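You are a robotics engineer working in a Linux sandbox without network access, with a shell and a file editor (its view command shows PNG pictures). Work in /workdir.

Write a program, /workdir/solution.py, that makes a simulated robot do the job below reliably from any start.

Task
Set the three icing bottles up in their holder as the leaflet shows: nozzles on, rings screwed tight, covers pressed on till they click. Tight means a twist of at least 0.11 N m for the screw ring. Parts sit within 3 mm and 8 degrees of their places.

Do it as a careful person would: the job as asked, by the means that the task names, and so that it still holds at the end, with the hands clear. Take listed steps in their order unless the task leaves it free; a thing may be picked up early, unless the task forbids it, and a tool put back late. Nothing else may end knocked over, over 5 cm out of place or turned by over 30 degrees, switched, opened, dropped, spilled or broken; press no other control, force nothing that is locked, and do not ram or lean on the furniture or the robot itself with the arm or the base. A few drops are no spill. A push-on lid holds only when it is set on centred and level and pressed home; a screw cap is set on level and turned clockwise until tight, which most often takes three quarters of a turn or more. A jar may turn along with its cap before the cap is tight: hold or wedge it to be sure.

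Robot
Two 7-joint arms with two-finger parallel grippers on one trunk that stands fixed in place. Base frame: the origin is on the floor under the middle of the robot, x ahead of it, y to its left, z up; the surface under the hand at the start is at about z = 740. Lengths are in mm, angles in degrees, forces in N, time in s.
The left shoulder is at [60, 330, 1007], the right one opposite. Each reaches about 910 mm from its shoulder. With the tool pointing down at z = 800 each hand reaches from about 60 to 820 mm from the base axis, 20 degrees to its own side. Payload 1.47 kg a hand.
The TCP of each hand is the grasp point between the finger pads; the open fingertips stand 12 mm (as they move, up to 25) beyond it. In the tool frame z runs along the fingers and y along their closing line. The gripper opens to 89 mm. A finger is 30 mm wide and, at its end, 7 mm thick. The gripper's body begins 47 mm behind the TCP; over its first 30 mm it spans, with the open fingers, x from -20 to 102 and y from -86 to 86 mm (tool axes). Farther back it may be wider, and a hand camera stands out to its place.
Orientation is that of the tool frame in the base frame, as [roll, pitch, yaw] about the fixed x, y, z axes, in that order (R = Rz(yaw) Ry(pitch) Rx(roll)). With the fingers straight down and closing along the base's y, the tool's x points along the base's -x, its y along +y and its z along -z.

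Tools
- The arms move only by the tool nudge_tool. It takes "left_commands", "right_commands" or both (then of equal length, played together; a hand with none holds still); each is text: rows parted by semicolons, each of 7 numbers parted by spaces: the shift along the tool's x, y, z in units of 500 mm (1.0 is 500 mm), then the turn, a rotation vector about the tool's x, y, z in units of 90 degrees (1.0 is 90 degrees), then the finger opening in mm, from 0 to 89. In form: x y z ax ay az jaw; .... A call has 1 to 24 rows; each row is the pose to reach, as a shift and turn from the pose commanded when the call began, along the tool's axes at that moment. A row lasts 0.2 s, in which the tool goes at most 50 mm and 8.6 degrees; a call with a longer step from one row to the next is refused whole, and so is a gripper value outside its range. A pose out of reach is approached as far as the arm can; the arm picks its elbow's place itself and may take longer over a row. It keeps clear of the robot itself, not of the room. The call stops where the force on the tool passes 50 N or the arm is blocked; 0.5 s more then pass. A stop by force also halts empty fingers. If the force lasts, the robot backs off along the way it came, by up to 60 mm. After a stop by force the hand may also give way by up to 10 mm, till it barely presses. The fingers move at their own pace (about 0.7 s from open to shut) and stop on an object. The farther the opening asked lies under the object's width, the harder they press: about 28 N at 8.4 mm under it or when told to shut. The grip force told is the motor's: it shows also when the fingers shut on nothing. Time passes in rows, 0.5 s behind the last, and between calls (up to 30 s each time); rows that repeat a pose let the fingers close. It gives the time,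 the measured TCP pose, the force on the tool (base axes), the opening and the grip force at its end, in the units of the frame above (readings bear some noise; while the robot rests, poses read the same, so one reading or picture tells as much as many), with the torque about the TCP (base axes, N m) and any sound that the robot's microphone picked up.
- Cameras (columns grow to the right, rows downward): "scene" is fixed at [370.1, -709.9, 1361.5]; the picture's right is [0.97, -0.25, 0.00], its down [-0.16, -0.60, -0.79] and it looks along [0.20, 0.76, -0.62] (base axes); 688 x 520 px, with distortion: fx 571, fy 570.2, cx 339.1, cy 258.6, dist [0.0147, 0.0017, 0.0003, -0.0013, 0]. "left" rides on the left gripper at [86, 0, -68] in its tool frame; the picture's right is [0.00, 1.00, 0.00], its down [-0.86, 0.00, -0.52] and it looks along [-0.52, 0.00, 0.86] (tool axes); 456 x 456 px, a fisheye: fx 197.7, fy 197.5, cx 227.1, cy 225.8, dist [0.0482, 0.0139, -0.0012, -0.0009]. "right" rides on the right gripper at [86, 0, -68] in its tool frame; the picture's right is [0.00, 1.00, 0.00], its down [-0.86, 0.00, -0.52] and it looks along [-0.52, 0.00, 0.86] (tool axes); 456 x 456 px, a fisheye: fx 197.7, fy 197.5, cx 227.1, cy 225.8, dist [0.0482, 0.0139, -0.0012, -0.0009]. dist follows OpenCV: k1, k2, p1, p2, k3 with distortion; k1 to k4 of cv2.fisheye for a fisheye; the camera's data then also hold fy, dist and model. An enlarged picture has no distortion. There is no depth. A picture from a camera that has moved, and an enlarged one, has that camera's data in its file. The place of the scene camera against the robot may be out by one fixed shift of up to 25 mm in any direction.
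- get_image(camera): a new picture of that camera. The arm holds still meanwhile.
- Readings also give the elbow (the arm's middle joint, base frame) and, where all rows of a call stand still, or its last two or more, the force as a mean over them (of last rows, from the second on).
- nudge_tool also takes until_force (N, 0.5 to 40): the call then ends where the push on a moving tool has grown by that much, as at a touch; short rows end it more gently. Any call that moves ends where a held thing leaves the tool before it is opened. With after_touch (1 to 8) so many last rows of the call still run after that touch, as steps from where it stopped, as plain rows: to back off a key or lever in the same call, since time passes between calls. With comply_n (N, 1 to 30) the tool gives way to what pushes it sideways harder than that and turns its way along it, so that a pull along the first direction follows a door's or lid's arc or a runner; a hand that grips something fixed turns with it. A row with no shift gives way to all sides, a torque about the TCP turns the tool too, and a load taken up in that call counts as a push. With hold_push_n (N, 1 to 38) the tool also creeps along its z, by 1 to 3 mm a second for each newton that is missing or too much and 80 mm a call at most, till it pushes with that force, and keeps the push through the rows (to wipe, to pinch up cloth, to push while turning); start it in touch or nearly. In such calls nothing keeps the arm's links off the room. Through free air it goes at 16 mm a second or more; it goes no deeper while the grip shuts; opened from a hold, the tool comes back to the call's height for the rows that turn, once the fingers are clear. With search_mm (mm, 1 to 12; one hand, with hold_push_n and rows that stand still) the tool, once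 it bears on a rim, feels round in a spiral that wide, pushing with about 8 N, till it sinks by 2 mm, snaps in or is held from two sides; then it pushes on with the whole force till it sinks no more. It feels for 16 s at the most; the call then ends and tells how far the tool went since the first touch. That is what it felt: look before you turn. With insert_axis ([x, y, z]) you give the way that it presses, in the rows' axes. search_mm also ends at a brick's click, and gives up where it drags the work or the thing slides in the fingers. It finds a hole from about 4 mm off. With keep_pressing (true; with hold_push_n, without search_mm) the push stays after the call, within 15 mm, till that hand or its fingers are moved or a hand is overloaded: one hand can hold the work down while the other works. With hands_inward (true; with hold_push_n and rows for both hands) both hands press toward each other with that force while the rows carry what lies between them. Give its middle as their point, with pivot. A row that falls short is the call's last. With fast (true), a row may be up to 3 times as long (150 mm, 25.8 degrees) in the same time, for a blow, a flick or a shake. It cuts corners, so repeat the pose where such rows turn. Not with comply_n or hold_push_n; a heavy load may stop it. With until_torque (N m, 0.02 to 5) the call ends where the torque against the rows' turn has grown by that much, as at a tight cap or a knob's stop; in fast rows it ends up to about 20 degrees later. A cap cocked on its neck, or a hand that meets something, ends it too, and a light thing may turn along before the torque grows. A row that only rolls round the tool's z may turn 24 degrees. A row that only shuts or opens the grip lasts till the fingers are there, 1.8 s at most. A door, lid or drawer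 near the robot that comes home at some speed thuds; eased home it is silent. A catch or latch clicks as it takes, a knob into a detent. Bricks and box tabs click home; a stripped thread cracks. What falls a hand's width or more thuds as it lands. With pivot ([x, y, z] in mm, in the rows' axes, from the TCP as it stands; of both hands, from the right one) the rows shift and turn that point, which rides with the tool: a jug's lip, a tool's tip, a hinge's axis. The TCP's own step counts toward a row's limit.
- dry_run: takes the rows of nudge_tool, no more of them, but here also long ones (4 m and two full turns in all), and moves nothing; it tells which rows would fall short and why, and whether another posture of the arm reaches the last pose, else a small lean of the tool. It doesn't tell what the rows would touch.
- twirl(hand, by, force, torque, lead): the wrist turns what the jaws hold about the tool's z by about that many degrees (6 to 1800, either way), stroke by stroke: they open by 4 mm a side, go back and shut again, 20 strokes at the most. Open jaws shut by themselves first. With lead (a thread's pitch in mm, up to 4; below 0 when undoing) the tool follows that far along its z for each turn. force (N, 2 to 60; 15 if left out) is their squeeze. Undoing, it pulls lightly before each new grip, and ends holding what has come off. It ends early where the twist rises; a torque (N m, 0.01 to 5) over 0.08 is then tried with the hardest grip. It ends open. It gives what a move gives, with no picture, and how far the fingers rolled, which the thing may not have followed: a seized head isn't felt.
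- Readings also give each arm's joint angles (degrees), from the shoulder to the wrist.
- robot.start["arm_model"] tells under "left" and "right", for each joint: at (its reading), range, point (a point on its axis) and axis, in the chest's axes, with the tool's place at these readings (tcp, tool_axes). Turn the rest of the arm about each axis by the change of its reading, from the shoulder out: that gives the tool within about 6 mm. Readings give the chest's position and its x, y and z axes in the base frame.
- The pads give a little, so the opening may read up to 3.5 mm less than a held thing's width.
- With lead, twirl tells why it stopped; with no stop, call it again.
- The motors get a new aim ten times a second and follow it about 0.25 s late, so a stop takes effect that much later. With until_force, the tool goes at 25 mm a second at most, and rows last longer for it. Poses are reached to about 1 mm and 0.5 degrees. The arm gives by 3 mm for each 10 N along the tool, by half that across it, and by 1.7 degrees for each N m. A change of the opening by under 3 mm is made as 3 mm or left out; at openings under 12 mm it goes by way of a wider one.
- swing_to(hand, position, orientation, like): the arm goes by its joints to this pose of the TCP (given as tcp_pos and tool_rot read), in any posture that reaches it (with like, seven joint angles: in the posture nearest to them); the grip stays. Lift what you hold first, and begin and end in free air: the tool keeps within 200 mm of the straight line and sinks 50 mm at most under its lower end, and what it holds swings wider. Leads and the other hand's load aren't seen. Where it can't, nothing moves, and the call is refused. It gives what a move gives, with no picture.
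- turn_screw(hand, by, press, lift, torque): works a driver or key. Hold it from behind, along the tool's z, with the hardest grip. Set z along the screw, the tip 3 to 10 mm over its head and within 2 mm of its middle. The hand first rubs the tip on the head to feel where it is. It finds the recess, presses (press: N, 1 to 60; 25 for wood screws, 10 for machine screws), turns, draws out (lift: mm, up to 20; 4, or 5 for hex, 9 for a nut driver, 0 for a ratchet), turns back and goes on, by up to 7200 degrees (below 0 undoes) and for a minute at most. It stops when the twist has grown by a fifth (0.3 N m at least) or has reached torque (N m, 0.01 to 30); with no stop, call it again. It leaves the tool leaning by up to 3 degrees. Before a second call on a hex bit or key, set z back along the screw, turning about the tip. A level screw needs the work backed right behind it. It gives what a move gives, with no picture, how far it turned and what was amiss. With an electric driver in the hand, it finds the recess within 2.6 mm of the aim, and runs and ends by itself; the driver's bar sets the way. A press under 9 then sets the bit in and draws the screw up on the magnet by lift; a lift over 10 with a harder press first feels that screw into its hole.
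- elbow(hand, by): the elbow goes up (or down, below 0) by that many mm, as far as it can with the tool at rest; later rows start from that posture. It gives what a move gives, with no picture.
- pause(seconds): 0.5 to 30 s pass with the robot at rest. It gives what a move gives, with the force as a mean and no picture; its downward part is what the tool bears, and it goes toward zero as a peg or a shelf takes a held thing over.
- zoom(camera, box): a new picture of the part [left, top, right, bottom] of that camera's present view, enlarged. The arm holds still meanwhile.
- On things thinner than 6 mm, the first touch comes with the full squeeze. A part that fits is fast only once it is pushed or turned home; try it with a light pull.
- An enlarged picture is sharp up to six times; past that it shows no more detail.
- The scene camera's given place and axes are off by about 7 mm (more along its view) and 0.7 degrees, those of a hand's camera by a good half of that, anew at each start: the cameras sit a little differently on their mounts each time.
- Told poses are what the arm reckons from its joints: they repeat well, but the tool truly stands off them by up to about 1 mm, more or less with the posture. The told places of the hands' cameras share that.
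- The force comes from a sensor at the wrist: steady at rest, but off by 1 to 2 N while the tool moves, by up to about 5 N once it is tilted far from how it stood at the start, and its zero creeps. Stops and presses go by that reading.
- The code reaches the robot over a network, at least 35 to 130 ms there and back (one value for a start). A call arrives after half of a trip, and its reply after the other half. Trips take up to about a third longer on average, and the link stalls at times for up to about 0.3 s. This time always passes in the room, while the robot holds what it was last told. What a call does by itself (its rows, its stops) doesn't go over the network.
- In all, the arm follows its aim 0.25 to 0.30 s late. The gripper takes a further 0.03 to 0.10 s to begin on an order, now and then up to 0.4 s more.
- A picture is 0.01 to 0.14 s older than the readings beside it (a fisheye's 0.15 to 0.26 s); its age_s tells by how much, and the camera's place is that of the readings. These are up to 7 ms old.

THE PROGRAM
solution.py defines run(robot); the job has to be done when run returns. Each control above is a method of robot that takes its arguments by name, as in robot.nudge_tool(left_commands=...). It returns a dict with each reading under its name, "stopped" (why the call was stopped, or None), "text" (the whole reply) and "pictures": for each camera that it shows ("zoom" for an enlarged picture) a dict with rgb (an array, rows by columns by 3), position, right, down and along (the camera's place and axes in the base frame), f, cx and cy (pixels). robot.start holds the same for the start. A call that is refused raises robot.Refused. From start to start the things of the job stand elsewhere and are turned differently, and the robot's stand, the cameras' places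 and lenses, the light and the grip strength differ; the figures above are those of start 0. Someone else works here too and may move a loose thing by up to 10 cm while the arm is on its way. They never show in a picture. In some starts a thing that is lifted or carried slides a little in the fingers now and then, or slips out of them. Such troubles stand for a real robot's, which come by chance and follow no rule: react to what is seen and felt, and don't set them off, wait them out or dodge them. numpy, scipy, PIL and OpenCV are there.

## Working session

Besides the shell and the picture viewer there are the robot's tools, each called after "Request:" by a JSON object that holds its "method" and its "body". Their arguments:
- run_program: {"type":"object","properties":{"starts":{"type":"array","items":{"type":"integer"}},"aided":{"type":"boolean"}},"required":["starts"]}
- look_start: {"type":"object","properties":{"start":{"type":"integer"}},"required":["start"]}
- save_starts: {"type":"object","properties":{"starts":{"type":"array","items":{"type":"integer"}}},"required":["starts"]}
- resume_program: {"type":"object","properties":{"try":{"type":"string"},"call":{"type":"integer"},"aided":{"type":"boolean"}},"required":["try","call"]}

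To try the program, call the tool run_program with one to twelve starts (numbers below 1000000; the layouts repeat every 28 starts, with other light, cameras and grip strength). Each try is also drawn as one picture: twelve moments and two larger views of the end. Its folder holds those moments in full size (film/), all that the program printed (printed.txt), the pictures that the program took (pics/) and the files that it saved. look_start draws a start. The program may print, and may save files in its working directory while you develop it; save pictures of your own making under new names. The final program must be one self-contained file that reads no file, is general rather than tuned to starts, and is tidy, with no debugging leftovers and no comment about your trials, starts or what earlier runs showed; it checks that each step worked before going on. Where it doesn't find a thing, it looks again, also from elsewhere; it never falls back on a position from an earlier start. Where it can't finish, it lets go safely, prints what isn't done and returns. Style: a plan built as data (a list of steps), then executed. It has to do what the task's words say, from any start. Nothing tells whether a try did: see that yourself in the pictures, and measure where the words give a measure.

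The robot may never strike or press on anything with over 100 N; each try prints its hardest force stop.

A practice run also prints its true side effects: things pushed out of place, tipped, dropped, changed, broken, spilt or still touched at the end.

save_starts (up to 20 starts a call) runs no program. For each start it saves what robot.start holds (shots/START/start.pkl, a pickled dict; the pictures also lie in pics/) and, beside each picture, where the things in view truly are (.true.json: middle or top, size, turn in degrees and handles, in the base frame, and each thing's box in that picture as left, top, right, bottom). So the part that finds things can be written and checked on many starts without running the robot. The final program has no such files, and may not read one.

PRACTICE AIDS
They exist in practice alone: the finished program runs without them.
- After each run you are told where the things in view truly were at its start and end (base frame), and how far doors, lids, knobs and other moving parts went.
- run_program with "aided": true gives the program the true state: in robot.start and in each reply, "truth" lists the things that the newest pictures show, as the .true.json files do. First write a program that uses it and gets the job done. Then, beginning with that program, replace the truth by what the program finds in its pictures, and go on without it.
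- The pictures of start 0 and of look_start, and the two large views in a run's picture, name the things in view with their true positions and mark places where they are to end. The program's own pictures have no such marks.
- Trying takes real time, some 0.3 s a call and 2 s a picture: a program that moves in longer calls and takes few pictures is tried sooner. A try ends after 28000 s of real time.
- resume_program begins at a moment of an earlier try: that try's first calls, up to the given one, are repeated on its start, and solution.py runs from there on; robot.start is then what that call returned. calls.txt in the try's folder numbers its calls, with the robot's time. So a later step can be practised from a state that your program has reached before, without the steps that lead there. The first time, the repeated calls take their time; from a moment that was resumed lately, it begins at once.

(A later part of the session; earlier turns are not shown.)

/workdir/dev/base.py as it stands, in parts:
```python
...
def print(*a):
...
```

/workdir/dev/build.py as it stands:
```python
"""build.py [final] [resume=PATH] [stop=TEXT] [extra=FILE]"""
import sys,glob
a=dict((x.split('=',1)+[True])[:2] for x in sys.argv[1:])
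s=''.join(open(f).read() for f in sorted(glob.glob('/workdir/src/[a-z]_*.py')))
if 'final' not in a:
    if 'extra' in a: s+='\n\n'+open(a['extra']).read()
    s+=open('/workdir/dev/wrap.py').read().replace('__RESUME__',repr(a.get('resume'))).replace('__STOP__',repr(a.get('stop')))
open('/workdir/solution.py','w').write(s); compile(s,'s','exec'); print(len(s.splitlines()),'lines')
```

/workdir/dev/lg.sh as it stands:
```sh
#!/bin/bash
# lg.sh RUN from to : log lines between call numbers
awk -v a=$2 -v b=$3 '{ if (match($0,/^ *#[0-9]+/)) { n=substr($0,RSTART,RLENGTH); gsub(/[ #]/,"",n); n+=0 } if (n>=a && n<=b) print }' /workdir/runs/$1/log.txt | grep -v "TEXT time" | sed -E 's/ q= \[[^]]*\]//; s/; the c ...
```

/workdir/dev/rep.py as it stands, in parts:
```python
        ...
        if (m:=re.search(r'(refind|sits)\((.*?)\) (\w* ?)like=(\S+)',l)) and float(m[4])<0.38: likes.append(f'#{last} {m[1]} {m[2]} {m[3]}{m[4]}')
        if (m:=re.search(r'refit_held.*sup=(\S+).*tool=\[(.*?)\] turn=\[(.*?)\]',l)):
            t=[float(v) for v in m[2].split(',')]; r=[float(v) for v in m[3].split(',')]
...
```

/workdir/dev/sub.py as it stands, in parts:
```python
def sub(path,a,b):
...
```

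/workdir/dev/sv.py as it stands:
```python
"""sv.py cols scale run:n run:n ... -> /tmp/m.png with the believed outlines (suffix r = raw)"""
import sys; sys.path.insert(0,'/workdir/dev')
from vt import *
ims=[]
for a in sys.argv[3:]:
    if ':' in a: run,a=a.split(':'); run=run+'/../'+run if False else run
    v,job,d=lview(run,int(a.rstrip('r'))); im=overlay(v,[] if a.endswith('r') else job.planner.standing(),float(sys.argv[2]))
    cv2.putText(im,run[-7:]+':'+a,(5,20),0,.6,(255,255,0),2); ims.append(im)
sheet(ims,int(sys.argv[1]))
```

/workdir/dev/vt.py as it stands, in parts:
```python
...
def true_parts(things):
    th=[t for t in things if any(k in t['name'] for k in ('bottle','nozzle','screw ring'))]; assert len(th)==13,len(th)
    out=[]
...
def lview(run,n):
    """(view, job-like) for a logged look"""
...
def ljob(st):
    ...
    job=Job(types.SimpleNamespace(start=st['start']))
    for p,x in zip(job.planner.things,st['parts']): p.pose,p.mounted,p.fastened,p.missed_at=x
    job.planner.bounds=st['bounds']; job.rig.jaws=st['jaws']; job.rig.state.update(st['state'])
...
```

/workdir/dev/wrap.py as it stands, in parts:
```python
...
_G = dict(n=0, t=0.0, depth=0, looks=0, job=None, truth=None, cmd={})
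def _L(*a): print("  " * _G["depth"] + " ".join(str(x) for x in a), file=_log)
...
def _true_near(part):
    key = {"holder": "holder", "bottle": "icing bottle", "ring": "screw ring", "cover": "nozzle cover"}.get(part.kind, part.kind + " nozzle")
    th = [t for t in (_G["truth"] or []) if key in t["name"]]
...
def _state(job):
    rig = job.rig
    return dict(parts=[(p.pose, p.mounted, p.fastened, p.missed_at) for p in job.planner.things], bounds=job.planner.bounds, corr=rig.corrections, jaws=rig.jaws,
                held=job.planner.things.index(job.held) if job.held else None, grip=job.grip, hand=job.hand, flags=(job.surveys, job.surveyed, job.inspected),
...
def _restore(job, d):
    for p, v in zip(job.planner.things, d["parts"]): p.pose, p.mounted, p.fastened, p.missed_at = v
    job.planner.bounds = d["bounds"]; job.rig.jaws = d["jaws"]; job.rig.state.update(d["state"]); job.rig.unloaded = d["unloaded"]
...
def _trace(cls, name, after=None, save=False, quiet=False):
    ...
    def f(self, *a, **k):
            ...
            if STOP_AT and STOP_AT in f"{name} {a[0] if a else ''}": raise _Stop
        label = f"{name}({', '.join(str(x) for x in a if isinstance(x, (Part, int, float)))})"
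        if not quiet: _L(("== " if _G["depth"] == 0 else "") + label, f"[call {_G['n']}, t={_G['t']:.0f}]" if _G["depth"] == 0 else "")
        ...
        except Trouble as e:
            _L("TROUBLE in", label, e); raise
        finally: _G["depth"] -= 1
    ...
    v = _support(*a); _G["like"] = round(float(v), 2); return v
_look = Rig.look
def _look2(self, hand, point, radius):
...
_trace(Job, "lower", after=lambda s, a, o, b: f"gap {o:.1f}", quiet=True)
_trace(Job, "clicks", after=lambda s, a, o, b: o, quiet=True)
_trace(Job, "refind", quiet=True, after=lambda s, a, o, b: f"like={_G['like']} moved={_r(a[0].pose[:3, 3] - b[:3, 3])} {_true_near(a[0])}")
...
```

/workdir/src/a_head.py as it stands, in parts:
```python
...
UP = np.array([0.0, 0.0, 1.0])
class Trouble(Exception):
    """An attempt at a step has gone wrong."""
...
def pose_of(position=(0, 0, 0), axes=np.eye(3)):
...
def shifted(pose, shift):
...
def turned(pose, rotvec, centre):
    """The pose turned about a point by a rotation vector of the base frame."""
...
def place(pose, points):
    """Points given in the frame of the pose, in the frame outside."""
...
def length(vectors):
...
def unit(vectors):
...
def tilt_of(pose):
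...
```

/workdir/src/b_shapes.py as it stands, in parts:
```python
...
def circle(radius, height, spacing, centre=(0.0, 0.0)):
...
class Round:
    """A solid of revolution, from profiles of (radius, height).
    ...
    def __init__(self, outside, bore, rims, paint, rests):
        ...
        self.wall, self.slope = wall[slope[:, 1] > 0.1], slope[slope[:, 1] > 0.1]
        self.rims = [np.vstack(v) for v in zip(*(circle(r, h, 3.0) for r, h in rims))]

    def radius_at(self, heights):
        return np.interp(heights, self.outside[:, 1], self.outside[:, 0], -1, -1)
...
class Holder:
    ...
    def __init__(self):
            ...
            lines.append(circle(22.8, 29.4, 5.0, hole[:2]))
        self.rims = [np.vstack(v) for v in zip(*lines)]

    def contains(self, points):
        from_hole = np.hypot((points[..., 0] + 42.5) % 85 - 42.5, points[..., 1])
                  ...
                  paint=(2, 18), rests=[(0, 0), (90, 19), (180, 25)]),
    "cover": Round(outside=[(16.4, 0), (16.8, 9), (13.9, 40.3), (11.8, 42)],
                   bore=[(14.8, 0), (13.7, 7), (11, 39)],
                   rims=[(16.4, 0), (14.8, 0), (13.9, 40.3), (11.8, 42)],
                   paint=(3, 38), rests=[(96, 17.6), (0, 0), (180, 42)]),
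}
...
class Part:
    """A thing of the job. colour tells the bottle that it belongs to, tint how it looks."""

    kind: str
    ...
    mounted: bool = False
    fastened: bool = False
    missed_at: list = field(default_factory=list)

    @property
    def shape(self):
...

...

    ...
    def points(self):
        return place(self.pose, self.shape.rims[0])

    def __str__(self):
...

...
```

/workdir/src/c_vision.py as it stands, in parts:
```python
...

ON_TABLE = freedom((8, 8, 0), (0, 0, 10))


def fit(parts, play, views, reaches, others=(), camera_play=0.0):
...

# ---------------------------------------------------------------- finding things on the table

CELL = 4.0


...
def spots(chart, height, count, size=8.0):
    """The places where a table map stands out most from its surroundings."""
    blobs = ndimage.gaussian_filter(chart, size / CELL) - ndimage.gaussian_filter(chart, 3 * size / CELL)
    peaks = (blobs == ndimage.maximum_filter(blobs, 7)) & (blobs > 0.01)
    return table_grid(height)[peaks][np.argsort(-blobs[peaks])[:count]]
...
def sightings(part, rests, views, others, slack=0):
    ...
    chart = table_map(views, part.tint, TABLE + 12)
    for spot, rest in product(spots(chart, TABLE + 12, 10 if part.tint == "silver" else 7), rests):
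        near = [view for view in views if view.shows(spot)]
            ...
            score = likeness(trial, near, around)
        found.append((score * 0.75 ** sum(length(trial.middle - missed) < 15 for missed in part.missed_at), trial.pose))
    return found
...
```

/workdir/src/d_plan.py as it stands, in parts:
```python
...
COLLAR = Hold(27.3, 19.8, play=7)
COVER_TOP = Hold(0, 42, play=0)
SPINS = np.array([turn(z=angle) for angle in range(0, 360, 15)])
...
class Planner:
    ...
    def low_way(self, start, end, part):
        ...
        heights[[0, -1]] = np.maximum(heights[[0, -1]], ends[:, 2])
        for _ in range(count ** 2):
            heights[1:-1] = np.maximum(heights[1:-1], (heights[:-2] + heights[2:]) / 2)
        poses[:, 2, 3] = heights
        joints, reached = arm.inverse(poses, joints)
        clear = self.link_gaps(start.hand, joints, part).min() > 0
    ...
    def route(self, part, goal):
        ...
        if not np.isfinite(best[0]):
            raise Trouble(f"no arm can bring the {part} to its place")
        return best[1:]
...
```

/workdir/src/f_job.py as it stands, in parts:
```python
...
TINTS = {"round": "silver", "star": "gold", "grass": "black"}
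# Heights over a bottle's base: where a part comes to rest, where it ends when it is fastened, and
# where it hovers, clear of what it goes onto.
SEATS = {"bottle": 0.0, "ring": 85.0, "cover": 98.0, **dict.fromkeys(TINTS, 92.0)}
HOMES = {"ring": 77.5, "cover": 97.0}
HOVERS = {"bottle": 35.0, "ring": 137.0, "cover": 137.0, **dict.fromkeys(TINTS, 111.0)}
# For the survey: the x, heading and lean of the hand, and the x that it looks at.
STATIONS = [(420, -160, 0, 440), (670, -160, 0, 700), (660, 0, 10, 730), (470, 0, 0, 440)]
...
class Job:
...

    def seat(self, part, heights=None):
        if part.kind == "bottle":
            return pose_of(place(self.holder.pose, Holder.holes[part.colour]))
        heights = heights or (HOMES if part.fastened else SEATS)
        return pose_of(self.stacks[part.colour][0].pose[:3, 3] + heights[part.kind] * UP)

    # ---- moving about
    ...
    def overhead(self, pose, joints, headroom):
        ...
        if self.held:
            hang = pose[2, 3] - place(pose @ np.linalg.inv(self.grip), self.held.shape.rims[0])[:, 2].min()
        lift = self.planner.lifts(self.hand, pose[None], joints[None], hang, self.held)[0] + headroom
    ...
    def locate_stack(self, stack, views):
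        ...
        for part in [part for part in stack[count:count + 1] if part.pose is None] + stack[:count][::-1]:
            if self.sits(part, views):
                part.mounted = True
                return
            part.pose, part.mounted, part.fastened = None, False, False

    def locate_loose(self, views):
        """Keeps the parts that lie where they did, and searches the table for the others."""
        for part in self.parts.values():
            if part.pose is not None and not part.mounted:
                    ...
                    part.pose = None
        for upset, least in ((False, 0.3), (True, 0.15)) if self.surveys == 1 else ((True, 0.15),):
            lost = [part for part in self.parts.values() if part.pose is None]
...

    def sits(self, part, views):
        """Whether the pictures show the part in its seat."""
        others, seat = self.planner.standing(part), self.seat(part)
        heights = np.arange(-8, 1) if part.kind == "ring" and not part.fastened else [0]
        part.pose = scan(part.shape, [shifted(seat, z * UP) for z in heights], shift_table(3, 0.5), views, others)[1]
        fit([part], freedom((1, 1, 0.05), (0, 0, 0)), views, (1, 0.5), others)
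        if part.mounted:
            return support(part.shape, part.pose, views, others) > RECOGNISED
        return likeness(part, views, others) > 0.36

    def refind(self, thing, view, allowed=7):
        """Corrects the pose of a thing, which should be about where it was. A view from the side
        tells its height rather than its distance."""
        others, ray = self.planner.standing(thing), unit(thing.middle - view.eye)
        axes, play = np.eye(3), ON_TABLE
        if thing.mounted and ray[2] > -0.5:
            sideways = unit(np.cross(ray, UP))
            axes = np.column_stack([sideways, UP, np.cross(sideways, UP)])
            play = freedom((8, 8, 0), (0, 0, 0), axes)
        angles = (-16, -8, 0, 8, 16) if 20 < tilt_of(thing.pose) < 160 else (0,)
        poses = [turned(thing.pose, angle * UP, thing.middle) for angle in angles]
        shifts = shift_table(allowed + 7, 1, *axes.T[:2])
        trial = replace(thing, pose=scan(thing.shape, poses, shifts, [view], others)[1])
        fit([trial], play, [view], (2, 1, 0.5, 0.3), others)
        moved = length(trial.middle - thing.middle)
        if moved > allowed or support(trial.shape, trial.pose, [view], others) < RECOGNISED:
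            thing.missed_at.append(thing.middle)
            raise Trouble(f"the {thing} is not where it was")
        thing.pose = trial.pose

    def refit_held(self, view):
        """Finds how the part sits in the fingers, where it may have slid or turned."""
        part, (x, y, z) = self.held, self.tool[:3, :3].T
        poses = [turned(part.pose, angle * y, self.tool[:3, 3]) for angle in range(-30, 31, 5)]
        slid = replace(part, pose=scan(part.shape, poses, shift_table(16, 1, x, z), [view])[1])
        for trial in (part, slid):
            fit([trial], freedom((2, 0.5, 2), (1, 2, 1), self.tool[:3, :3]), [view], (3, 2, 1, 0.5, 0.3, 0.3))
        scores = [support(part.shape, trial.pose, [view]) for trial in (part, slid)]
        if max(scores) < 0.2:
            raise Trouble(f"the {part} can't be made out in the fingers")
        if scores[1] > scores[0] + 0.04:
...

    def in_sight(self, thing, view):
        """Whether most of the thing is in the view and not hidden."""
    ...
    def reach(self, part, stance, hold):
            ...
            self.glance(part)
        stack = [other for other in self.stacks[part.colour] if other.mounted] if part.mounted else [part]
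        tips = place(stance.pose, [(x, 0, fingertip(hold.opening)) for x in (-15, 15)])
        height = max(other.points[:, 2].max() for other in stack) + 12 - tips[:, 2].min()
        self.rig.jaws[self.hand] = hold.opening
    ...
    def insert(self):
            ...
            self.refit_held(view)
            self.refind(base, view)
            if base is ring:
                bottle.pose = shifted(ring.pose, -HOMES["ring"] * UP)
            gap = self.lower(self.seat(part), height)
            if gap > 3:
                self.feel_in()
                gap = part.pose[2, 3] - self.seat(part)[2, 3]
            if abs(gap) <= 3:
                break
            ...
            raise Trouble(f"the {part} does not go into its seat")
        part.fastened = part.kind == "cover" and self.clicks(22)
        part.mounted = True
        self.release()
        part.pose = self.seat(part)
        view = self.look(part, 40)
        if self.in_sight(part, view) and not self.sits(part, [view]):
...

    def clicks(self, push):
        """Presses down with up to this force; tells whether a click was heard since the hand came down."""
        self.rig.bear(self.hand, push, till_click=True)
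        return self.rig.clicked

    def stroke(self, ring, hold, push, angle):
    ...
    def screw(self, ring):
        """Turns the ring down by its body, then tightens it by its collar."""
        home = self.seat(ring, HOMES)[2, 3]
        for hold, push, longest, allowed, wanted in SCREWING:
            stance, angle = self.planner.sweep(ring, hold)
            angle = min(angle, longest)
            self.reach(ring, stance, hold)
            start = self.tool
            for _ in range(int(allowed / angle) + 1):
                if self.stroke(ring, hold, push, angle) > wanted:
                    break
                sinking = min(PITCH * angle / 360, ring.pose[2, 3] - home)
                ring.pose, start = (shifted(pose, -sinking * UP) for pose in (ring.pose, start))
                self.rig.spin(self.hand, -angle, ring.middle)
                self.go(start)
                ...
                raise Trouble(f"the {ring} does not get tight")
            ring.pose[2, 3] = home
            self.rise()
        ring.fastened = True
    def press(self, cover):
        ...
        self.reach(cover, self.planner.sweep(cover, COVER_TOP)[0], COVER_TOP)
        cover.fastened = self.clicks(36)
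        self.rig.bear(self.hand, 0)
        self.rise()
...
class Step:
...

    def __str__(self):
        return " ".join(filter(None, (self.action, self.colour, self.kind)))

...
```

```bash
cd /workdir && cat > /tmp/t.py <<'EOF'
import sys; sys.path.insert(0,'/workdir/dev')
from vt import *
import re
rows=[]
def tru(d,key,near):
    th=[t for t in d['truth'] if key in t['name']]
    return np.array(min(th,key=lambda t:length(np.array(t['centre'])-near))['centre'])
for run in sorted(glob.glob('/workdir/runs/018*')):
    L=open(run+'/log.txt').read().splitlines(); run=run.split('/')[-1]
    for i,l in enumerate(L):
        m=re.search(r'#(\d+) look',l)
        if m and i+2<len(L) and 'refit_held' in L[i+1] and re.search(r'refind\(\w+ ring',L[i+2]):
            v,job,d=lview(run,int(m[1])); c=job.held; b,nz,ring,_=job.stacks[c.colour]
            ray=unit((ring.middle-v.eye)*(1,1,0)); side=np.cross(ray,UP); A=np.column_stack([ray,side])
            tc,tr=tru(d,'cover',c.middle),tru(d,'screw ring',ring.middle)
            e0=(c.middle-tc)@A; r0=(ring.middle-tr)@A
            job.refit_held(v); job.refind(ring,v); e1=(c.middle-tc)@A; r1=(ring.middle-tr)@A
            o=job.planner.standing(ring)
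            t=replace(ring); fit([t],freedom((8,8,8),(0,0,0)),[v],(2,1,.5,.3,.3),o); r2=(t.middle-tr)@A
            rows.append([e0[0],e1[0],r0[0],r1[0],r2[0],e0[1],e1[1],r0[1],r1[1]])
            print(run[-3:],m[1],c.colour[0],np.round(rows[-1],1),round(unit(ring.middle-v.eye)[2],2),round(support(ring.shape,t.pose,[v],o),2))
R=np.array(rows); print(R.mean(0).round(2),R.std(0).round(2))
for n,x in (('prior',R[:,0]-R[:,2]),('now',R[:,1]-R[:,3]),('take+free',R[:,0]-R[:,4]),('free',R[:,1]-R[:,4]),('side',R[:,6]-R[:,8])): print(n,x.mean().round(2),x.std().round(2))
EOF
python3 /tmp/t.py
```

```text
t10 384 r [ 1.   1.7  3.3  3.3  1.2 -1.6 -2.   0.2 -2.8] 0.09 0.48
t10 407 b [ 1.9  1.3 -0.3 -0.3  0.6 -0.8 -0.9 -0.2 -0.6] 0.11 0.52
t10 446 g [ 1.8  1.5 -0.8  1.8  1.6 -0.5 -0.1 -2.3  0.2] -0.86 0.48
t11 489 r [ 1.9  2.3  1.   1.   1.9  0.1 -0.3  0.9 -0.2] 0.08 0.49
t11 510 b [ 1.2  1.6  0.6  0.6  0.5 -0.2  0.1  2.4  0.4] 0.06 0.5
t11 531 g [ 0.7  2.8  0.9  0.9 -0.2  0.1  0.8  1.4  1.3] 0.1 0.53
rt4 490 r [ 0.1 -0.4  1.1  1.4  0.1 -1.4 -0.8 -1.1 -0.4] -0.88 0.47
rt4 512 b [-0.4 -0.4 -1.6  0.  -0.3 -1.2 -1.3 -4.4 -0.4] -0.93 0.51
rt4 534 g [ 0.9  1.6 -1.8 -1.8  0.4 -0.2 -0.3 -1.  -0.9] 0.13 0.47
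rt4 541 g [ 1.5  0.3 -0.9 -0.9  1.5 -0.3 -0.8 -1.2  0.4] 0.14 0.5
rt5 363 r [ 0.6  0.4 -1.5 -1.5 -0.4  0.2  0.6  0.9  1.6] 0.18 0.55
rt5 369 r [ 2.1  1.4 -1.8 -1.8 -0.8  0.7  1.1  0.3 -0.2] 0.15 0.54
rt5 407 b [ 1.8  1.7  1.9  3.5  2.8  0.  -0.9 -1.8 -1.7] -0.85 0.52
rt5 447 g [ 1.5  1.9  2.4  2.4  1.5 -0.4  0.2  1.1  0.3] 0.16 0.48
rt6 403 r [ 1.6  2.4 -2.1  4.1  2.4 -0.1 -0.1 -0.2 -0.9] -0.84 0.48
rt6 410 r [ 1.5  1.9  4.2  3.5  1.5 -0.1 -0.4 -0.7 -0.5] -0.86 0.47
rt6 432 b [ 1.6  2.  -0.4 -0.4  1.2  0.4  0.6 -1.1  0.4] 0.14 0.5
rt6 502 g [0.6 0.3 1.1 1.1 0.3 1.2 1.9 0.8 1.9] 0.11 0.49
rt7 435 r [ 1.8  2.1 -3.5 -3.5 -0.6  0.3  0.4  1.1  2. ] 0.11 0.44
rt7 455 b [ 0.4  0.7 -0.9 -0.9 -0.3 -0.3 -0.3  0.4 -0.2] 0.13 0.53
rt7 476 g [ 2.   2.3 -0.7  2.3  1.6 -0.3  0.7  0.2  0.5] -0.92 0.51
rt8 511 r [ 2.6  2.4  1.   3.2  2.3  0.6  0.1 -0.5 -0.7] -0.92 0.5
rt8 534 b [ 1.5  1.8  1.4  1.4  1.2  0.5  0.6 -1.  -0. ] 0.15 0.51
rt8 557 g [ 1.1  2.3 -0.1 -0.1  1.3 -0.2  0.5 -0.5  0.8] 0.18 0.47
rt9 388 r [ 1.6  2.1 -0.9 -0.9  1.1  0.6 -0.2 -2.  -0.9] 0.12 0.58
rt9 409 b [ 1.8  1.9  1.2  3.1  2.   0.4  0.4 -0.3 -0.7] -0.84 0.5
rt9 428 g [ 2.3  2.2  0.2  0.2  0.4 -0.  -0.3  0.5 -0.2] 0.12 0.53
[ 1.37  1.56  0.11  0.81  0.92 -0.09 -0.02 -0.3  -0.05] [0.68 0.86 1.7  1.93 0.97 0.62 0.78 1.35 1.03]
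prior 1.27 1.81
now 0.75 1.89
take+free 0.45 0.86
free 0.63 0.97
side 0.03 0.7
```

```bash
cd /workdir && cat > /tmp/t.py <<'EOF'
import sys; sys.path.insert(0,'/workdir/dev')
from vt import *
import re,collections
rows=collections.defaultdict(list)
KEY={"holder": "holder", "bottle": "icing bottle", "ring": "screw ring", "cover": "nozzle cover"}
def tru(d,p):
    th=[t for t in d['truth'] if KEY.get(p.kind,p.kind+' nozzle') in t['name']]
    t=np.array(min(th,key=lambda t:length(np.array(t['centre'])-p.middle))['centre'],float)
    if p.kind=='ring' and p.mounted: t[2]=836.2
    return t
for run in sorted(glob.glob('/workdir/runs/018*')):
    L=open(run+'/log.txt').read().splitlines(); run=run.split('/')[-1]
    for i,l in enumerate(L):
        m=re.search(r'#(\d+) look',l)
        if m and i+2<len(L) and 'refit_held' in L[i+1] and '-> refind' in L[i+2]:
            v,job,d=lview(run,int(m[1])); c=job.held; b,nz,ring,_=job.stacks[c.colour]
            base={"bottle": job.holder, "cover": ring}.get(c.kind,b)
            ray=unit((c.middle-v.eye)*(1,1,0)); side=np.cross(ray,UP); A=np.column_stack([ray,side,UP])
            tc,tr=tru(d,c),tru(d,base)
            job.refit_held(v); job.refind(base,v); e1=(c.middle-tc)@A; r1=(base.middle-tr)@A
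            o=job.planner.standing(base); out=[e1-r1]
            for sz in (0.3,8):
                t=replace(base); fit([t],freedom((8,8,sz),(0,0,10*(c.kind=='bottle'))),[v],(2,1,.5,.3,.3),o); out.append(e1-(t.middle-tr)@A)
            k=c.kind if c.kind in KEY else 'nozzle'
            if k=='cover': k+=' steep' if unit(ring.middle-v.eye)[2]<-.5 else ' level'
            rows[k].append(np.concatenate(out))
for k,R in rows.items():
    R=np.array(R); print(k,len(R)); print('  mean',R.mean(0).round(2)); print('  std ',R.std(0).round(2))
EOF
python3 /tmp/t.py
```

```text
bottle 24
  mean [ 0.24 -0.29 -0.14  0.12 -0.3   0.2   0.05 -0.31  0.41]
  std  [0.54 0.47 0.44 0.51 0.46 0.57 0.48 0.46 0.91]
nozzle 24
  mean [-0.06  0.19 -0.23 -0.06  0.19 -0.21 -0.08  0.19 -0.29]
  std  [0.65 0.46 0.6  0.67 0.46 0.61 0.78 0.46 1.12]
ring 25
  mean [-0.18  0.27 -0.29 -0.19  0.27 -0.25 -0.26  0.27 -0.1 ]
  std  [0.6  0.5  0.32 0.62 0.5  0.34 0.71 0.5  0.61]
cover level 18
  mean [ 1.65 -0.08 -0.37  1.08 -0.12 -0.43  0.98 -0.1  -0.48]
  std  [1.62 0.75 0.88 1.09 0.69 0.86 0.96 0.67 0.83]
cover steep 9
  mean [-1.09  0.24  1.33 -1.    0.24  1.13 -0.08  0.27 -1.02]
  std  [0.68 0.59 0.69 0.64 0.59 0.69 0.48 0.59 0.89]
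```

```bash
cd /workdir && cat > /tmp/t2.py <<'EOF'
import glob,re
for run in sorted(glob.glob('/workdir/runs/018*')):
    L=open(run+'/log.txt').read().splitlines(); out=''
    z=lambda l: float(re.search(r'p= \[.*?, .*?, (.*?)\]',l)[1])
    for i,l in enumerate(L):
        if l.startswith('== screw'): out+='\n   '
        if 'sweep(' in l and 'ring' in l: out+=' | '
        if 'until_torque' in l:
            j=i
            while not re.search(r'd=\[-?0.0, -?0.0, -?0.0\].*j=0  p',L[j]) or 'until' in L[j]: j-=1
            out+=f' {z(L[j])-z(l):.1f}({z(l):.1f},{float(re.search(r"F= .*?, .*?, (.*?)]",l)[1]):.0f}N)'
    print(run[-7:],out)
EOF
python3 /tmp/t2.py
cat > /tmp/t.py <<'EOF'
import sys; sys.path.insert(0,'/workdir/dev')
from vt import *
import re,collections
for run in sorted(glob.glob('/workdir/runs/018*')):
    L=open(run+'/log.txt').read().splitlines(); run=run.split('/')[-1]; out=[]
    for i,l in enumerate(L):
        m=re.search(r'#(\d+) look',l)
        if m and i+2<len(L) and 'refit_held' in L[i+1] and re.search(r'refind\(\w+ bottle',L[i+2]):
            v,job,d=lview(run,int(m[1])); c=job.held
            if c.kind!='ring': continue
            b,nz,ring,_=job.stacks[c.colour]; job.refit_held(v); job.refind(b,v); nz.pose=job.seat(nz); o=job.planner.standing(nz)
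            out.append(f"{nz.kind} s={support(nz.shape,nz.pose,[v],o):.2f} t={tint_share(nz,nz.pose,[v],o):.2f}")
    print(run,out)
EOF
python3 /tmp/t.py
```

```text
start10 
    |  2.2(855.9,12N) 2.2(853.5,12N) 1.9(852.6,13N) 2.4(850.1,11N) 1.7(850.3,10N) |  0.3(868.6,29N)
    |  2.0(854.8,12N) 1.8(853.3,11N) 1.7(850.5,12N) 2.2(848.8,13N) 1.9(849.4,12N) |  0.6(868.4,27N)
    |  2.9(853.0,12N) 2.7(851.5,10N) 2.7(849.8,11N) 2.7(848.3,11N) 2.3(849.0,12N) |  0.2(867.0,29N)
start11 
    |  2.0(855.3,12N) 2.1(853.3,12N) 1.5(852.1,12N) 1.8(850.0,9N) 1.2(850.2,12N) |  0.7(867.8,29N)
    |  2.4(856.0,12N) 2.4(854.3,12N) 1.9(852.3,12N) 1.8(850.5,11N) 1.4(849.5,12N) |  0.6(867.6,29N)
    |  2.0(855.8,12N) 1.9(853.0,12N) 2.0(851.8,12N) 1.9(850.9,12N) 1.3(849.4,12N) |  0.7(867.9,27N)
_start4 
    |  1.6(856.7,11N) 2.0(854.5,12N) 2.0(852.2,12N) 2.1(851.1,10N) 0.9(849.7,12N) 0.9(850.4,14N) |  0.8(867.5,29N) 1.0(867.5,27N)
    |  1.3(854.8,11N) 1.6(853.0,13N) 1.8(850.7,14N) 1.8(849.1,12N) 0.8(849.4,13N) |  0.4(867.6,27N) 0.4(867.6,28N)
    |  1.8(855.3,12N) 1.8(852.8,11N) 1.8(852.0,13N) 1.8(849.9,15N) 1.5(850.1,14N) |  0.6(867.4,28N) 0.8(867.5,28N)
_start5 
    |  3.6(854.2,12N) 2.8(852.7,12N) 3.4(851.0,13N) 3.6(848.6,10N) 2.7(849.1,14N) |  0.5(867.7,2N)
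    |  2.8(852.9,14N) 2.7(852.1,14N) 2.9(850.4,13N) 2.7(848.4,14N) 1.9(848.8,14N) |  0.4(867.6,28N)
    |  2.2(854.3,12N) 1.9(852.4,11N) 1.8(851.0,12N) 2.2(848.7,12N) 1.1(850.0,14N) |  0.4(867.7,29N)
_start6 
    |  2.2(854.8,12N) 2.3(852.3,10N) 2.4(851.0,12N) 2.4(848.6,11N) 1.4(848.9,13N) |  0.1(868.5,29N)
    |  2.2(856.7,12N) 2.2(854.8,12N) 1.9(853.4,11N) 2.3(851.4,12N) 1.9(850.2,15N) |  0.3(868.2,28N)
    |  2.5(856.0,12N) 2.4(854.2,11N) 2.2(852.7,12N) 2.6(850.2,10N) 1.5(850.2,14N) |  0.5(868.1,29N)
_start7 
    |  2.1(856.2,12N) 2.5(853.6,12N) 2.6(852.4,13N) 2.6(850.3,14N) 2.6(848.5,15N) |  0.1(867.9,2N)
    |  2.5(855.6,13N) 2.9(853.2,13N) 3.0(851.7,14N) 3.0(850.0,11N) 1.5(849.0,16N) |  0.3(867.9,30N)
    |  2.7(855.0,13N) 2.0(854.1,12N) 2.6(851.0,11N) 2.2(849.8,12N) 1.9(849.1,10N) |  0.7(867.7,27N)
_start8 
    |  2.0(857.4,11N) 1.8(855.2,12N) 2.0(853.3,13N) 1.7(851.3,13N) 1.5(849.6,13N) 0.4(850.7,14N) |  0.6(867.5,29N) 0.5(867.7,28N)
    |  2.2(856.9,10N) 2.1(855.9,10N) 2.4(852.7,11N) 2.1(851.7,9N) 1.6(849.9,12N) 0.5(850.7,13N) |  0.7(867.5,28N)
    |  2.1(855.9,11N) 2.1(853.8,12N) 2.5(852.2,11N) 2.2(850.1,12N) 2.0(849.4,11N) |  0.3(867.5,28N)
_start9 
    |  2.4(856.6,11N) 2.5(854.4,11N) 3.0(852.2,12N) 2.4(850.4,12N) 1.5(849.6,14N) |  0.7(867.6,29N)
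    | 
    |  5.4(853.5,12N) 3.5(853.4,11N) 3.7(851.5,9N) 2.8(850.4,14N) 2.0(850.1,15N) |  0.4(867.7,29N)
    |  2.4(855.9,13N) 3.0(853.2,10N) 2.3(852.3,13N) 2.6(850.0,12N) 1.9(849.2,13N) |  0.3(868.0,3N)
018_start10 ['round s=0.35 t=0.77', 'star s=0.46 t=0.97', 'grass s=0.37 t=0.65']
018_start11 ['round s=0.35 t=0.59', 'star s=0.52 t=0.92', 'grass s=0.53 t=0.85']
018_start4 ['round s=0.26 t=0.19', 'star s=0.42 t=0.92', 'grass s=0.36 t=0.97']
018_start5 ['round s=0.40 t=0.87', 'star s=0.27 t=0.95', 'grass s=0.48 t=0.89']
018_start6 ['round s=0.27 t=0.72', 'star s=0.42 t=0.97', 'grass s=0.38 t=0.91']
018_start7 ['round s=0.39 t=0.65', 'star s=0.25 t=0.91', 'star s=0.33 t=0.93', 'grass s=0.41 t=0.00']
018_start8 ['round s=0.39 t=0.92', 'star s=0.33 t=0.00', 'grass s=0.37 t=0.88']
018_start9 ['round s=0.27 t=0.94', 'star s=0.35 t=0.94', 'grass s=0.53 t=0.96']
```

```bash
cd /workdir && cp -r src dev/src_018 && python3 - <<'EOF'
import sys; sys.path.insert(0,'dev')
from sub import sub
f='b_shapes.py'
sub(f,'''        self.rims = [np.vstack(v) for v in zip(*(circle(r, h, 3.0) for r, h in rims))]
''','''        self.rims = [np.vstack(v) for v in zip(*(circle(r, h, 3.0) for r, h in rims))]
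        self.hull = np.vstack([circle(r, h, 5.0)[0] for r, h in self.outside])
''')
sub(f,'''        self.rims = [np.vstack(v) for v in zip(*lines)]
''','''        self.rims = [np.vstack(v) for v in zip(*lines)]
        self.hull = self.rims[0]
''')
sub(f,'''        return place(self.pose, self.shape.rims[0])
''','''        return place(self.pose, self.shape.hull)
''')
sub(f,'''    """A thing of the job. colour tells the bottle that it belongs to, tint how it looks."""
''','''    """A thing of the job. colour tells the bottle that it belongs to, tint how it looks, sunk how far
    fastening has drawn it down."""
''')
sub(f,'''    fastened: bool = False
''','''    fastened: bool = False
    sunk: float = 0.0
''')
sub(f,'''    def __str__(self):
        return f"{self.kind} nozzle"''','''    def misses_near(self, point):
        """How often it was looked for in vain about there."""
        return sum(length(point - missed) < 15 for missed in self.missed_at)

    def __str__(self):
        return f"{self.kind} nozzle"''')
sub(f,'''Round(outside=[(16.4, 0), (16.8, 9), (13.9, 40.3), (11.8, 42)],
                   bore=[(14.8, 0), (13.7, 7), (11, 39)],
                   rims=[(16.4, 0), (14.8, 0), (13.9, 40.3), (11.8, 42)],''','''Round(outside=[(16.25, 0), (16.65, 9), (13.8, 40), (11.7, 41.7)],
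                   bore=[(14.7, 0), (13.6, 7), (11, 39)],
                   rims=[(16.25, 0), (14.7, 0), (13.8, 40), (11.7, 41.7)],''')
sub(f,'(180, 42)]','(180, 41.7)]')
f='c_vision.py'
sub(f,'''ON_TABLE = freedom((8, 8, 0), (0, 0, 10))
''','''ON_TABLE = freedom((8, 8, 0), (0, 0, 10))
IN_SPACE = freedom((8, 8, 8), (0, 0, 0))
''')
sub(f,'''

# ---------------------------------------------------------------- finding things on the table
''','''

def refit(part, poses, shifts, play, views, others=()):
    """Fits a part both from its known pose and from the best of a scan; gives the support and the pose
    of the better fit."""
    trials = [replace(part), replace(part, pose=scan(part.shape, poses, shifts, views, others)[1])]
    for trial in trials:
        fit([trial], play, views, (2, 1, 0.5, 0.3, 0.3), others)
    known, scanned = ((support(part.shape, trial.pose, views, others), trial.pose) for trial in trials)
    return scanned if scanned[0] > known[0] + 0.02 else known


# ---------------------------------------------------------------- finding things on the table
''')
sub(f,'''    """The places where a table map stands out most from its surroundings."""
    blobs = ndimage.gaussian_filter(chart, size / CELL) - ndimage.gaussian_filter(chart, 3 * size / CELL)
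''','''    """The places where small patches of a table map stand out most from their surroundings."""
    around = ndimage.gaussian_filter(chart, 3 * size / CELL)
    blobs = (ndimage.gaussian_filter(chart, size / CELL) - around) * (1 - around) ** 2
''')
sub(f,'''10 if part.tint == "silver" else 7), rests''','''12), rests''')
sub(f,'''0.75 ** sum(length(trial.middle - missed) < 15 for missed in part.missed_at), trial.pose''','''0.75 ** part.misses_near(trial.middle), trial.pose''')
f='d_plan.py'
sub(f,'''        for _ in range(count ** 2):
            heights[1:-1] = np.maximum(heights[1:-1], (heights[:-2] + heights[2:]) / 2)
        poses[:, 2, 3] = heights
''','''        heights = np.minimum(np.maximum.accumulate(heights), np.maximum.accumulate(heights[::-1])[::-1])
        poses[:, 2, 3] = (heights - 25 * np.abs(np.subtract.outer(range(count), range(count)))).max(1)
''')
sub(f,'''            raise Trouble(f"no arm can bring''','''            part.missed_at.append(part.middle)
            raise Trouble(f"no arm can bring''')
f='f_job.py'
sub(f,'''# Heights over a bottle's base: where a part comes to rest, where it ends when it is fastened, and
# where it hovers, clear of what it goes onto.
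SEATS = {"bottle": 0.0, "ring": 85.0, "cover": 98.0, **dict.fromkeys(TINTS, 92.0)}
HOMES = {"ring": 77.5, "cover": 97.0}
HOVERS = {"bottle": 35.0, "ring": 137.0, "cover": 137.0, **dict.fromkeys(TINTS, 111.0)}
''','''# Heights over a bottle's base: where a part comes to rest, and where it hovers, clear of what it goes
# onto. Then how far fastening draws it down.
SEATS = {"bottle": 0.0, "ring": 85.0, "cover": 98.0, **dict.fromkeys(TINTS, 92.0)}
HOVERS = {"bottle": 35.0, "ring": 137.0, "cover": 137.0, **dict.fromkeys(TINTS, 111.0)}
TRAVEL = {"ring": 7.5, "cover": 1.0}
''')
sub(f,'''    def seat(self, part, heights=None):
        if part.kind == "bottle":
            return pose_of(place(self.holder.pose, Holder.holes[part.colour]))
        heights = heights or (HOMES if part.fastened else SEATS)
        return pose_of(self.stacks[part.colour][0].pose[:3, 3] + heights[part.kind] * UP)
''','''    def seat(self, part):
        if part.kind == "bottle":
            return pose_of(place(self.holder.pose, Holder.holes[part.colour]))
        return pose_of(self.stacks[part.colour][0].pose[:3, 3] + (SEATS[part.kind] - part.sunk) * UP)

    def stack_with(self, part):
        """The part and, if it is mounted, all else on its bottle."""
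        return [other for other in self.stacks[part.colour] if other.mounted] if part.mounted else [part]

    def shift_to(self, thing, pose):
        """Notes that a thing is seen at this pose, and its stack with it. Heights stay as they are known."""
        thing.pose = shifted(pose, (thing.pose[2, 3] - pose[2, 3]) * UP)
        for other in self.stack_with(thing):
            other.pose = shifted(other.pose, (pose[:3, 3] - other.pose[:3, 3]) * (1, 1, 0))
''')
sub(f,"self.held.shape.rims[0])","self.held.shape.hull)")
sub(f,'''            if self.sits(part, views):
                part.mounted = True
                return
            part.pose, part.mounted, part.fastened = None, False, False
''','''            if self.sits(part, views):
                return
            part.pose, part.mounted, part.fastened, part.sunk = None, False, False, 0.0
''')
sub(f,'''((False, 0.3), (True, 0.15)) if self.surveys == 1 else ((True, 0.15),)''','''((False, 0.3), (True, 0.22)) if self.surveys == 1 else ((True, 0.22),)''')
a=open('src/f_job.py').read()
i=a.index('    def sits(self'); j=a.index('    def in_sight(')
a=a[:i]+'''    def sits(self, part, views):
        """Whether the pictures show the part in its seat; if so, it counts as mounted there."""
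        others, part.pose = self.planner.standing(part), self.seat(part)
        heights = np.arange(-TRAVEL["ring"], 1) + part.sunk if part.sunk and not part.fastened else [0]
        poses = [shifted(part.pose, z * UP) for z in heights]
        score, pose = refit(part, poses, shift_table(5, 1), freedom((1, 1, 0), (0, 0, 0)), views, others)
        if not part.mounted:
            score = 0.75 * likeness(replace(part, pose=pose), views, others)
        if score > RECOGNISED:
            part.sunk += part.pose[2, 3] - pose[2, 3]
            part.pose, part.mounted = pose, True
            self.shift_to(part, pose)
        return score > RECOGNISED

    def refind(self, thing, view, allowed=7, least=RECOGNISED):
        """Corrects the place of a thing, which should be about where it was. Gives how much higher
        than it is known to be it seems in this view."""
        ray = unit(thing.middle - view.eye)
        from_side, across = thing.mounted and ray[2] > -0.5, unit(np.cross(ray, UP))
        angles = (-16, -8, 0, 8, 16) if 20 < tilt_of(thing.pose) < 160 else (0,)
        score, pose = refit(thing, [turned(thing.pose, angle * UP, thing.middle) for angle in angles],
                            shift_table(allowed + 7, 1, across, UP if from_side else np.cross(UP, across)),
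                            IN_SPACE if from_side or thing.fastened else ON_TABLE, [view], self.planner.standing(thing))
        shift = place(pose, thing.shape.middle) - thing.middle
        if score < least or length(shift) > allowed:
            thing.missed_at.append(thing.middle)
            raise Trouble(f"the {thing} is not where it was")
        self.shift_to(thing, pose)
        return shift[2]

    def refit_held(self, view):
        """Finds how the part sits in the fingers, where it may have slid or turned."""
        part, axes = self.held, self.tool[:3, :3]
        poses = [turned(part.pose, angle * axes[:, 1], self.tool[:3, 3]) for angle in range(-30, 31, 5)]
        score, pose = refit(part, poses, shift_table(16, 1, axes[:, 0], axes[:, 2]),
                            freedom((2, 0.5, 2), (1, 2, 1), axes), [view])
        if score < 0.2:
            raise Trouble(f"the {part} can't be made out in the fingers")
        part.pose, self.grip = pose, np.linalg.inv(pose) @ self.tool

    def glance(self, thing):
        """From high above, makes sure that a thing and its neighbours are still where they were."""
        view = self.rig.look(self.hand, thing.middle, 150)
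        for other in self.planner.standing():
            if other.tint and not other.mounted and not other.misses_near(other.middle) and self.in_sight(other, view):
                self.refind(other, view, least=0.2)

'''+a[j:]
open('src/f_job.py','w').write(a)
sub(f,'''        stack = [other for other in self.stacks[part.colour] if other.mounted] if part.mounted else [part]
''','')
sub(f,"for other in stack) + 12","for other in self.stack_with(part)) + 12")
sub(f,'''            self.refind(base, view)
            if base is ring:
                bottle.pose = shifted(ring.pose, -HOMES["ring"] * UP)
            gap = self.lower(self.seat(part), height)
            if gap > 3:
                self.feel_in()
                gap = part.pose[2, 3] - self.seat(part)[2, 3]
''','''            higher = self.refind(base, view, 14)
            goal = shifted(self.seat(part), higher * UP)
            gap = self.lower(goal, height)
            if gap > 2:
                self.feel_in()
                gap = part.pose[2, 3] - goal[2, 3]
''')
sub(f,'''        part.fastened = part.kind == "cover" and self.clicks(22)
        part.mounted = True
        self.release()
        part.pose = self.seat(part)
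        view''','''        part.mounted = True
        if part.kind == "cover":
            self.click_home(part, 22)
        self.release()
        self.shift_to(part, part.pose)
        part.pose = self.seat(part)
        view''')
sub(f,'''    def clicks(self, push):
        """Presses down with up to this force; tells whether a click was heard since the hand came down."""
        self.rig.bear(self.hand, push, till_click=True)
        return self.rig.clicked
''','''    def click_home(self, cover, push):
        """Presses down with up to this force; a click since the hand came down means that the cover is fast."""
        self.rig.bear(self.hand, push, till_click=True)
        if self.rig.clicked:
            cover.fastened, cover.sunk = True, TRAVEL["cover"]
''')
sub(f,'''        home = self.seat(ring, HOMES)[2, 3]
''','')
sub(f,'''            self.reach(ring, stance, hold)
            start = self.tool
''','''            if self.reach(ring, stance, hold) > 2.5:
                raise Trouble(f"the {ring} stands too high")
            start = self.tool
''')
sub(f,'''                sinking = min(PITCH * angle / 360, ring.pose[2, 3] - home)
                ring.pose, start = (shifted(pose, -sinking * UP) for pose in (ring.pose, start))
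''','''                sinking = min(PITCH * angle / 360, TRAVEL["ring"] - ring.sunk)
                ring.sunk += sinking
                ring.pose, start = self.seat(ring), shifted(start, -sinking * UP)
''')
sub(f,'''            ring.pose[2, 3] = home
''','''            ring.sunk = TRAVEL["ring"]
            ring.pose = self.seat(ring)
''')
sub(f,'''        cover.fastened = self.clicks(36)
''','''        self.click_home(cover, 36)
''')
sub('d_plan.py','COVER_TOP = Hold(0, 42, play=0)','COVER_TOP = Hold(0, 41.7, play=0)')
w='dev/wrap.py'
sub(w,'(p.pose, p.mounted, p.fastened, p.missed_at) for p','(p.pose, p.mounted, p.fastened, p.missed_at, p.sunk) for p')
sub(w,'p.pose, p.mounted, p.fastened, p.missed_at = v','p.pose, p.mounted, p.fastened, p.missed_at, p.sunk = (*v, TRAVEL.get(p.kind, 0) * v[2])[:5]')
sub(w,'_trace(Job, "clicks", after=lambda s, a, o, b: o, quiet=True)','_trace(Job, "click_home", after=lambda s, a, o, b: a[0].fastened, quiet=True)')
sub(w,'''_look = Rig.look''','''_refit = refit
def refit(*a):
    v = _refit(*a); _G["like"] = round(float(v[0]), 2); return v
_look = Rig.look''')
sub(w,'''label = f"{name}({', '.join(str(x) for x in a if isinstance(x, (Part, int, float)))})"''','''label = f"{name}({', '.join(str(x) for x in a if isinstance(x, (Part, int, float)) and (name != 'refind' or isinstance(x, Part)))})"''')
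sub(w,'''_L("TROUBLE in", label, e); raise''','''_L("TROUBLE in", label, e, _G.get("like") if quiet else ""); raise''')
sub('dev/vt.py','p.pose,p.mounted,p.fastened,p.missed_at=x','p.pose,p.mounted,p.fastened,p.missed_at,p.sunk=(*x,TRAVEL.get(p.kind,0)*x[2])[:5]')
EOF
python3 dev/lint.py | grep -v "unused local"
cat > /tmp/t.py <<'EOF'
import sys; sys.path.insert(0,'/workdir/dev')
from vt import *
import re,collections
rows=collections.defaultdict(list)
KEY={"holder": "holder", "bottle": "icing bottle", "ring": "screw ring", "cover": "nozzle cover"}
def tru(d,p):
    th=[t for t in d['truth'] if KEY.get(p.kind,p.kind+' nozzle') in t['name']]
    t=np.array(min(th,key=lambda t:length(np.array(t['centre'])-p.middle))['centre'],float)
    if p.kind=='ring' and p.mounted: t[2]=836.2
    return t
for run in sorted(glob.glob('/workdir/runs/018*')):
    L=open(run+'/log.txt').read().splitlines(); run=run.split('/')[-1]
    for i,l in enumerate(L):
        m=re.search(r'#(\d+) look',l)
        if m and i+2<len(L) and 'refit_held' in L[i+1] and 'refind' in L[i+2]:
            v,job,d=lview(run,int(m[1])); c=job.held; b,nz,ring,_=job.stacks[c.colour]
            base={"bottle": job.holder, "cover": ring}.get(c.kind,b)
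            ray=unit((c.middle-v.eye)*(1,1,0)); side=np.cross(ray,UP); A=np.column_stack([ray,side,UP])
            job.refit_held(v); h=job.refind(base,v,14); tc,tr=tru(d,c),tru(d,base); e1=(c.middle-tc)@A; r1=(base.middle+h*UP-tr)@A
            k=c.kind if c.kind in KEY else 'nozzle'
            if k=='cover': k+=' steep' if unit(ring.middle-v.eye)[2]<-.5 else ' level'
            rows[k].append([*(e1-r1),support(c.shape,c.pose,[v])])
for k,R in rows.items():
    R=np.array(R); print(k,len(R),'  mean',R.mean(0).round(2),'  std ',R.std(0).round(2),'max',np.abs(R).max(0).round(1))
EOF
time python3 /tmp/t.py
```

```text
unused def run
unused global run
bottle 24   mean [ 0.23 -0.26 -0.14  0.58]   std  [0.52 0.49 0.46 0.03] max [1.3 1.  1.1 0.6]
nozzle 25   mean [-0.07  0.17 -0.23  0.44]   std  [0.63 0.46 0.59 0.05] max [1.3 1.1 1.3 0.6]
ring 25   mean [-0.19  0.27 -0.3   0.52]   std  [0.59 0.5  0.32 0.02] max [1.2 1.5 0.9 0.6]
cover level 18   mean [ 0.4  -0.1  -1.    0.47]   std  [0.77 0.64 0.79 0.04] max [2.6 1.4 1.8 0.5]
cover steep 9   mean [-0.65  0.26 -0.39  0.56]   std  [0.46 0.58 0.91 0.03] max [1.5 1.  1.8 0.6]
real	0m10.667s
user	0m10.825s
sys	0m0.076s
```

```bash
cd /workdir && cat > dev/s1.py <<'EOF'
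"""s1.py RUNGLOB: repeats the first survey offline and shows the margins"""
import sys; sys.path.insert(0,'/workdir/dev')
from vt import *
for run in sorted(glob.glob(f'/workdir/runs/{sys.argv[1]}*')):
    ns=sorted(int(f[-8:-4]) for f in glob.glob(run+'/view*'))[:16]; run=run.split('/')[-1]
    job=ljob(run+'/state0000.pkl'); V=[]; truth=None
    for n in ns:
        v,_,d=lview(run,n); v.correction=job.rig.corrections[d['hand']]; V.append(v)
    t=time.time(); job.surveys=1
    job.calibrate(V); job.locate_holder(V)
    for s in job.stacks.values(): job.locate_stack(s,V)
    job.locate_loose(V); t=time.time()-t
    ref=ljob(run+f'/state{ns[-1]:04d}.pkl'); out=[]
    for p,q in zip(job.planner.things,ref.planner.things):
        if p.pose is None: out.append(f'{p}:NONE'); continue
        l=likeness(p,V,job.planner.standing(p)); e=length(p.middle-q.middle) if q.pose is not None else 999
        if l<.42 or e>2: out.append(f'{p}:{l:.2f}/{e:.0f}')
    print(run,f'{t:.0f}s',out,flush=True)
EOF
python3 dev/s1.py 018; python3 dev/build.py
```

```text
018_start10 8s ['round nozzle:0.38/0', 'blue cover:0.38/0']
018_start11 9s ['round nozzle:0.40/0', 'blue bottle:0.41/341']
018_start4 9s ['round nozzle:0.41/0', 'star nozzle:0.35/0', 'green bottle:0.36/0']
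018_start5 8s ['round nozzle:0.35/0']
018_start6 9s ['blue bottle:0.38/323', 'green bottle:0.38/0']
018_start7 10s []
018_start8 9s ['round nozzle:0.41/0']
018_start9 9s ['round nozzle:0.36/0']
1668 lines
```

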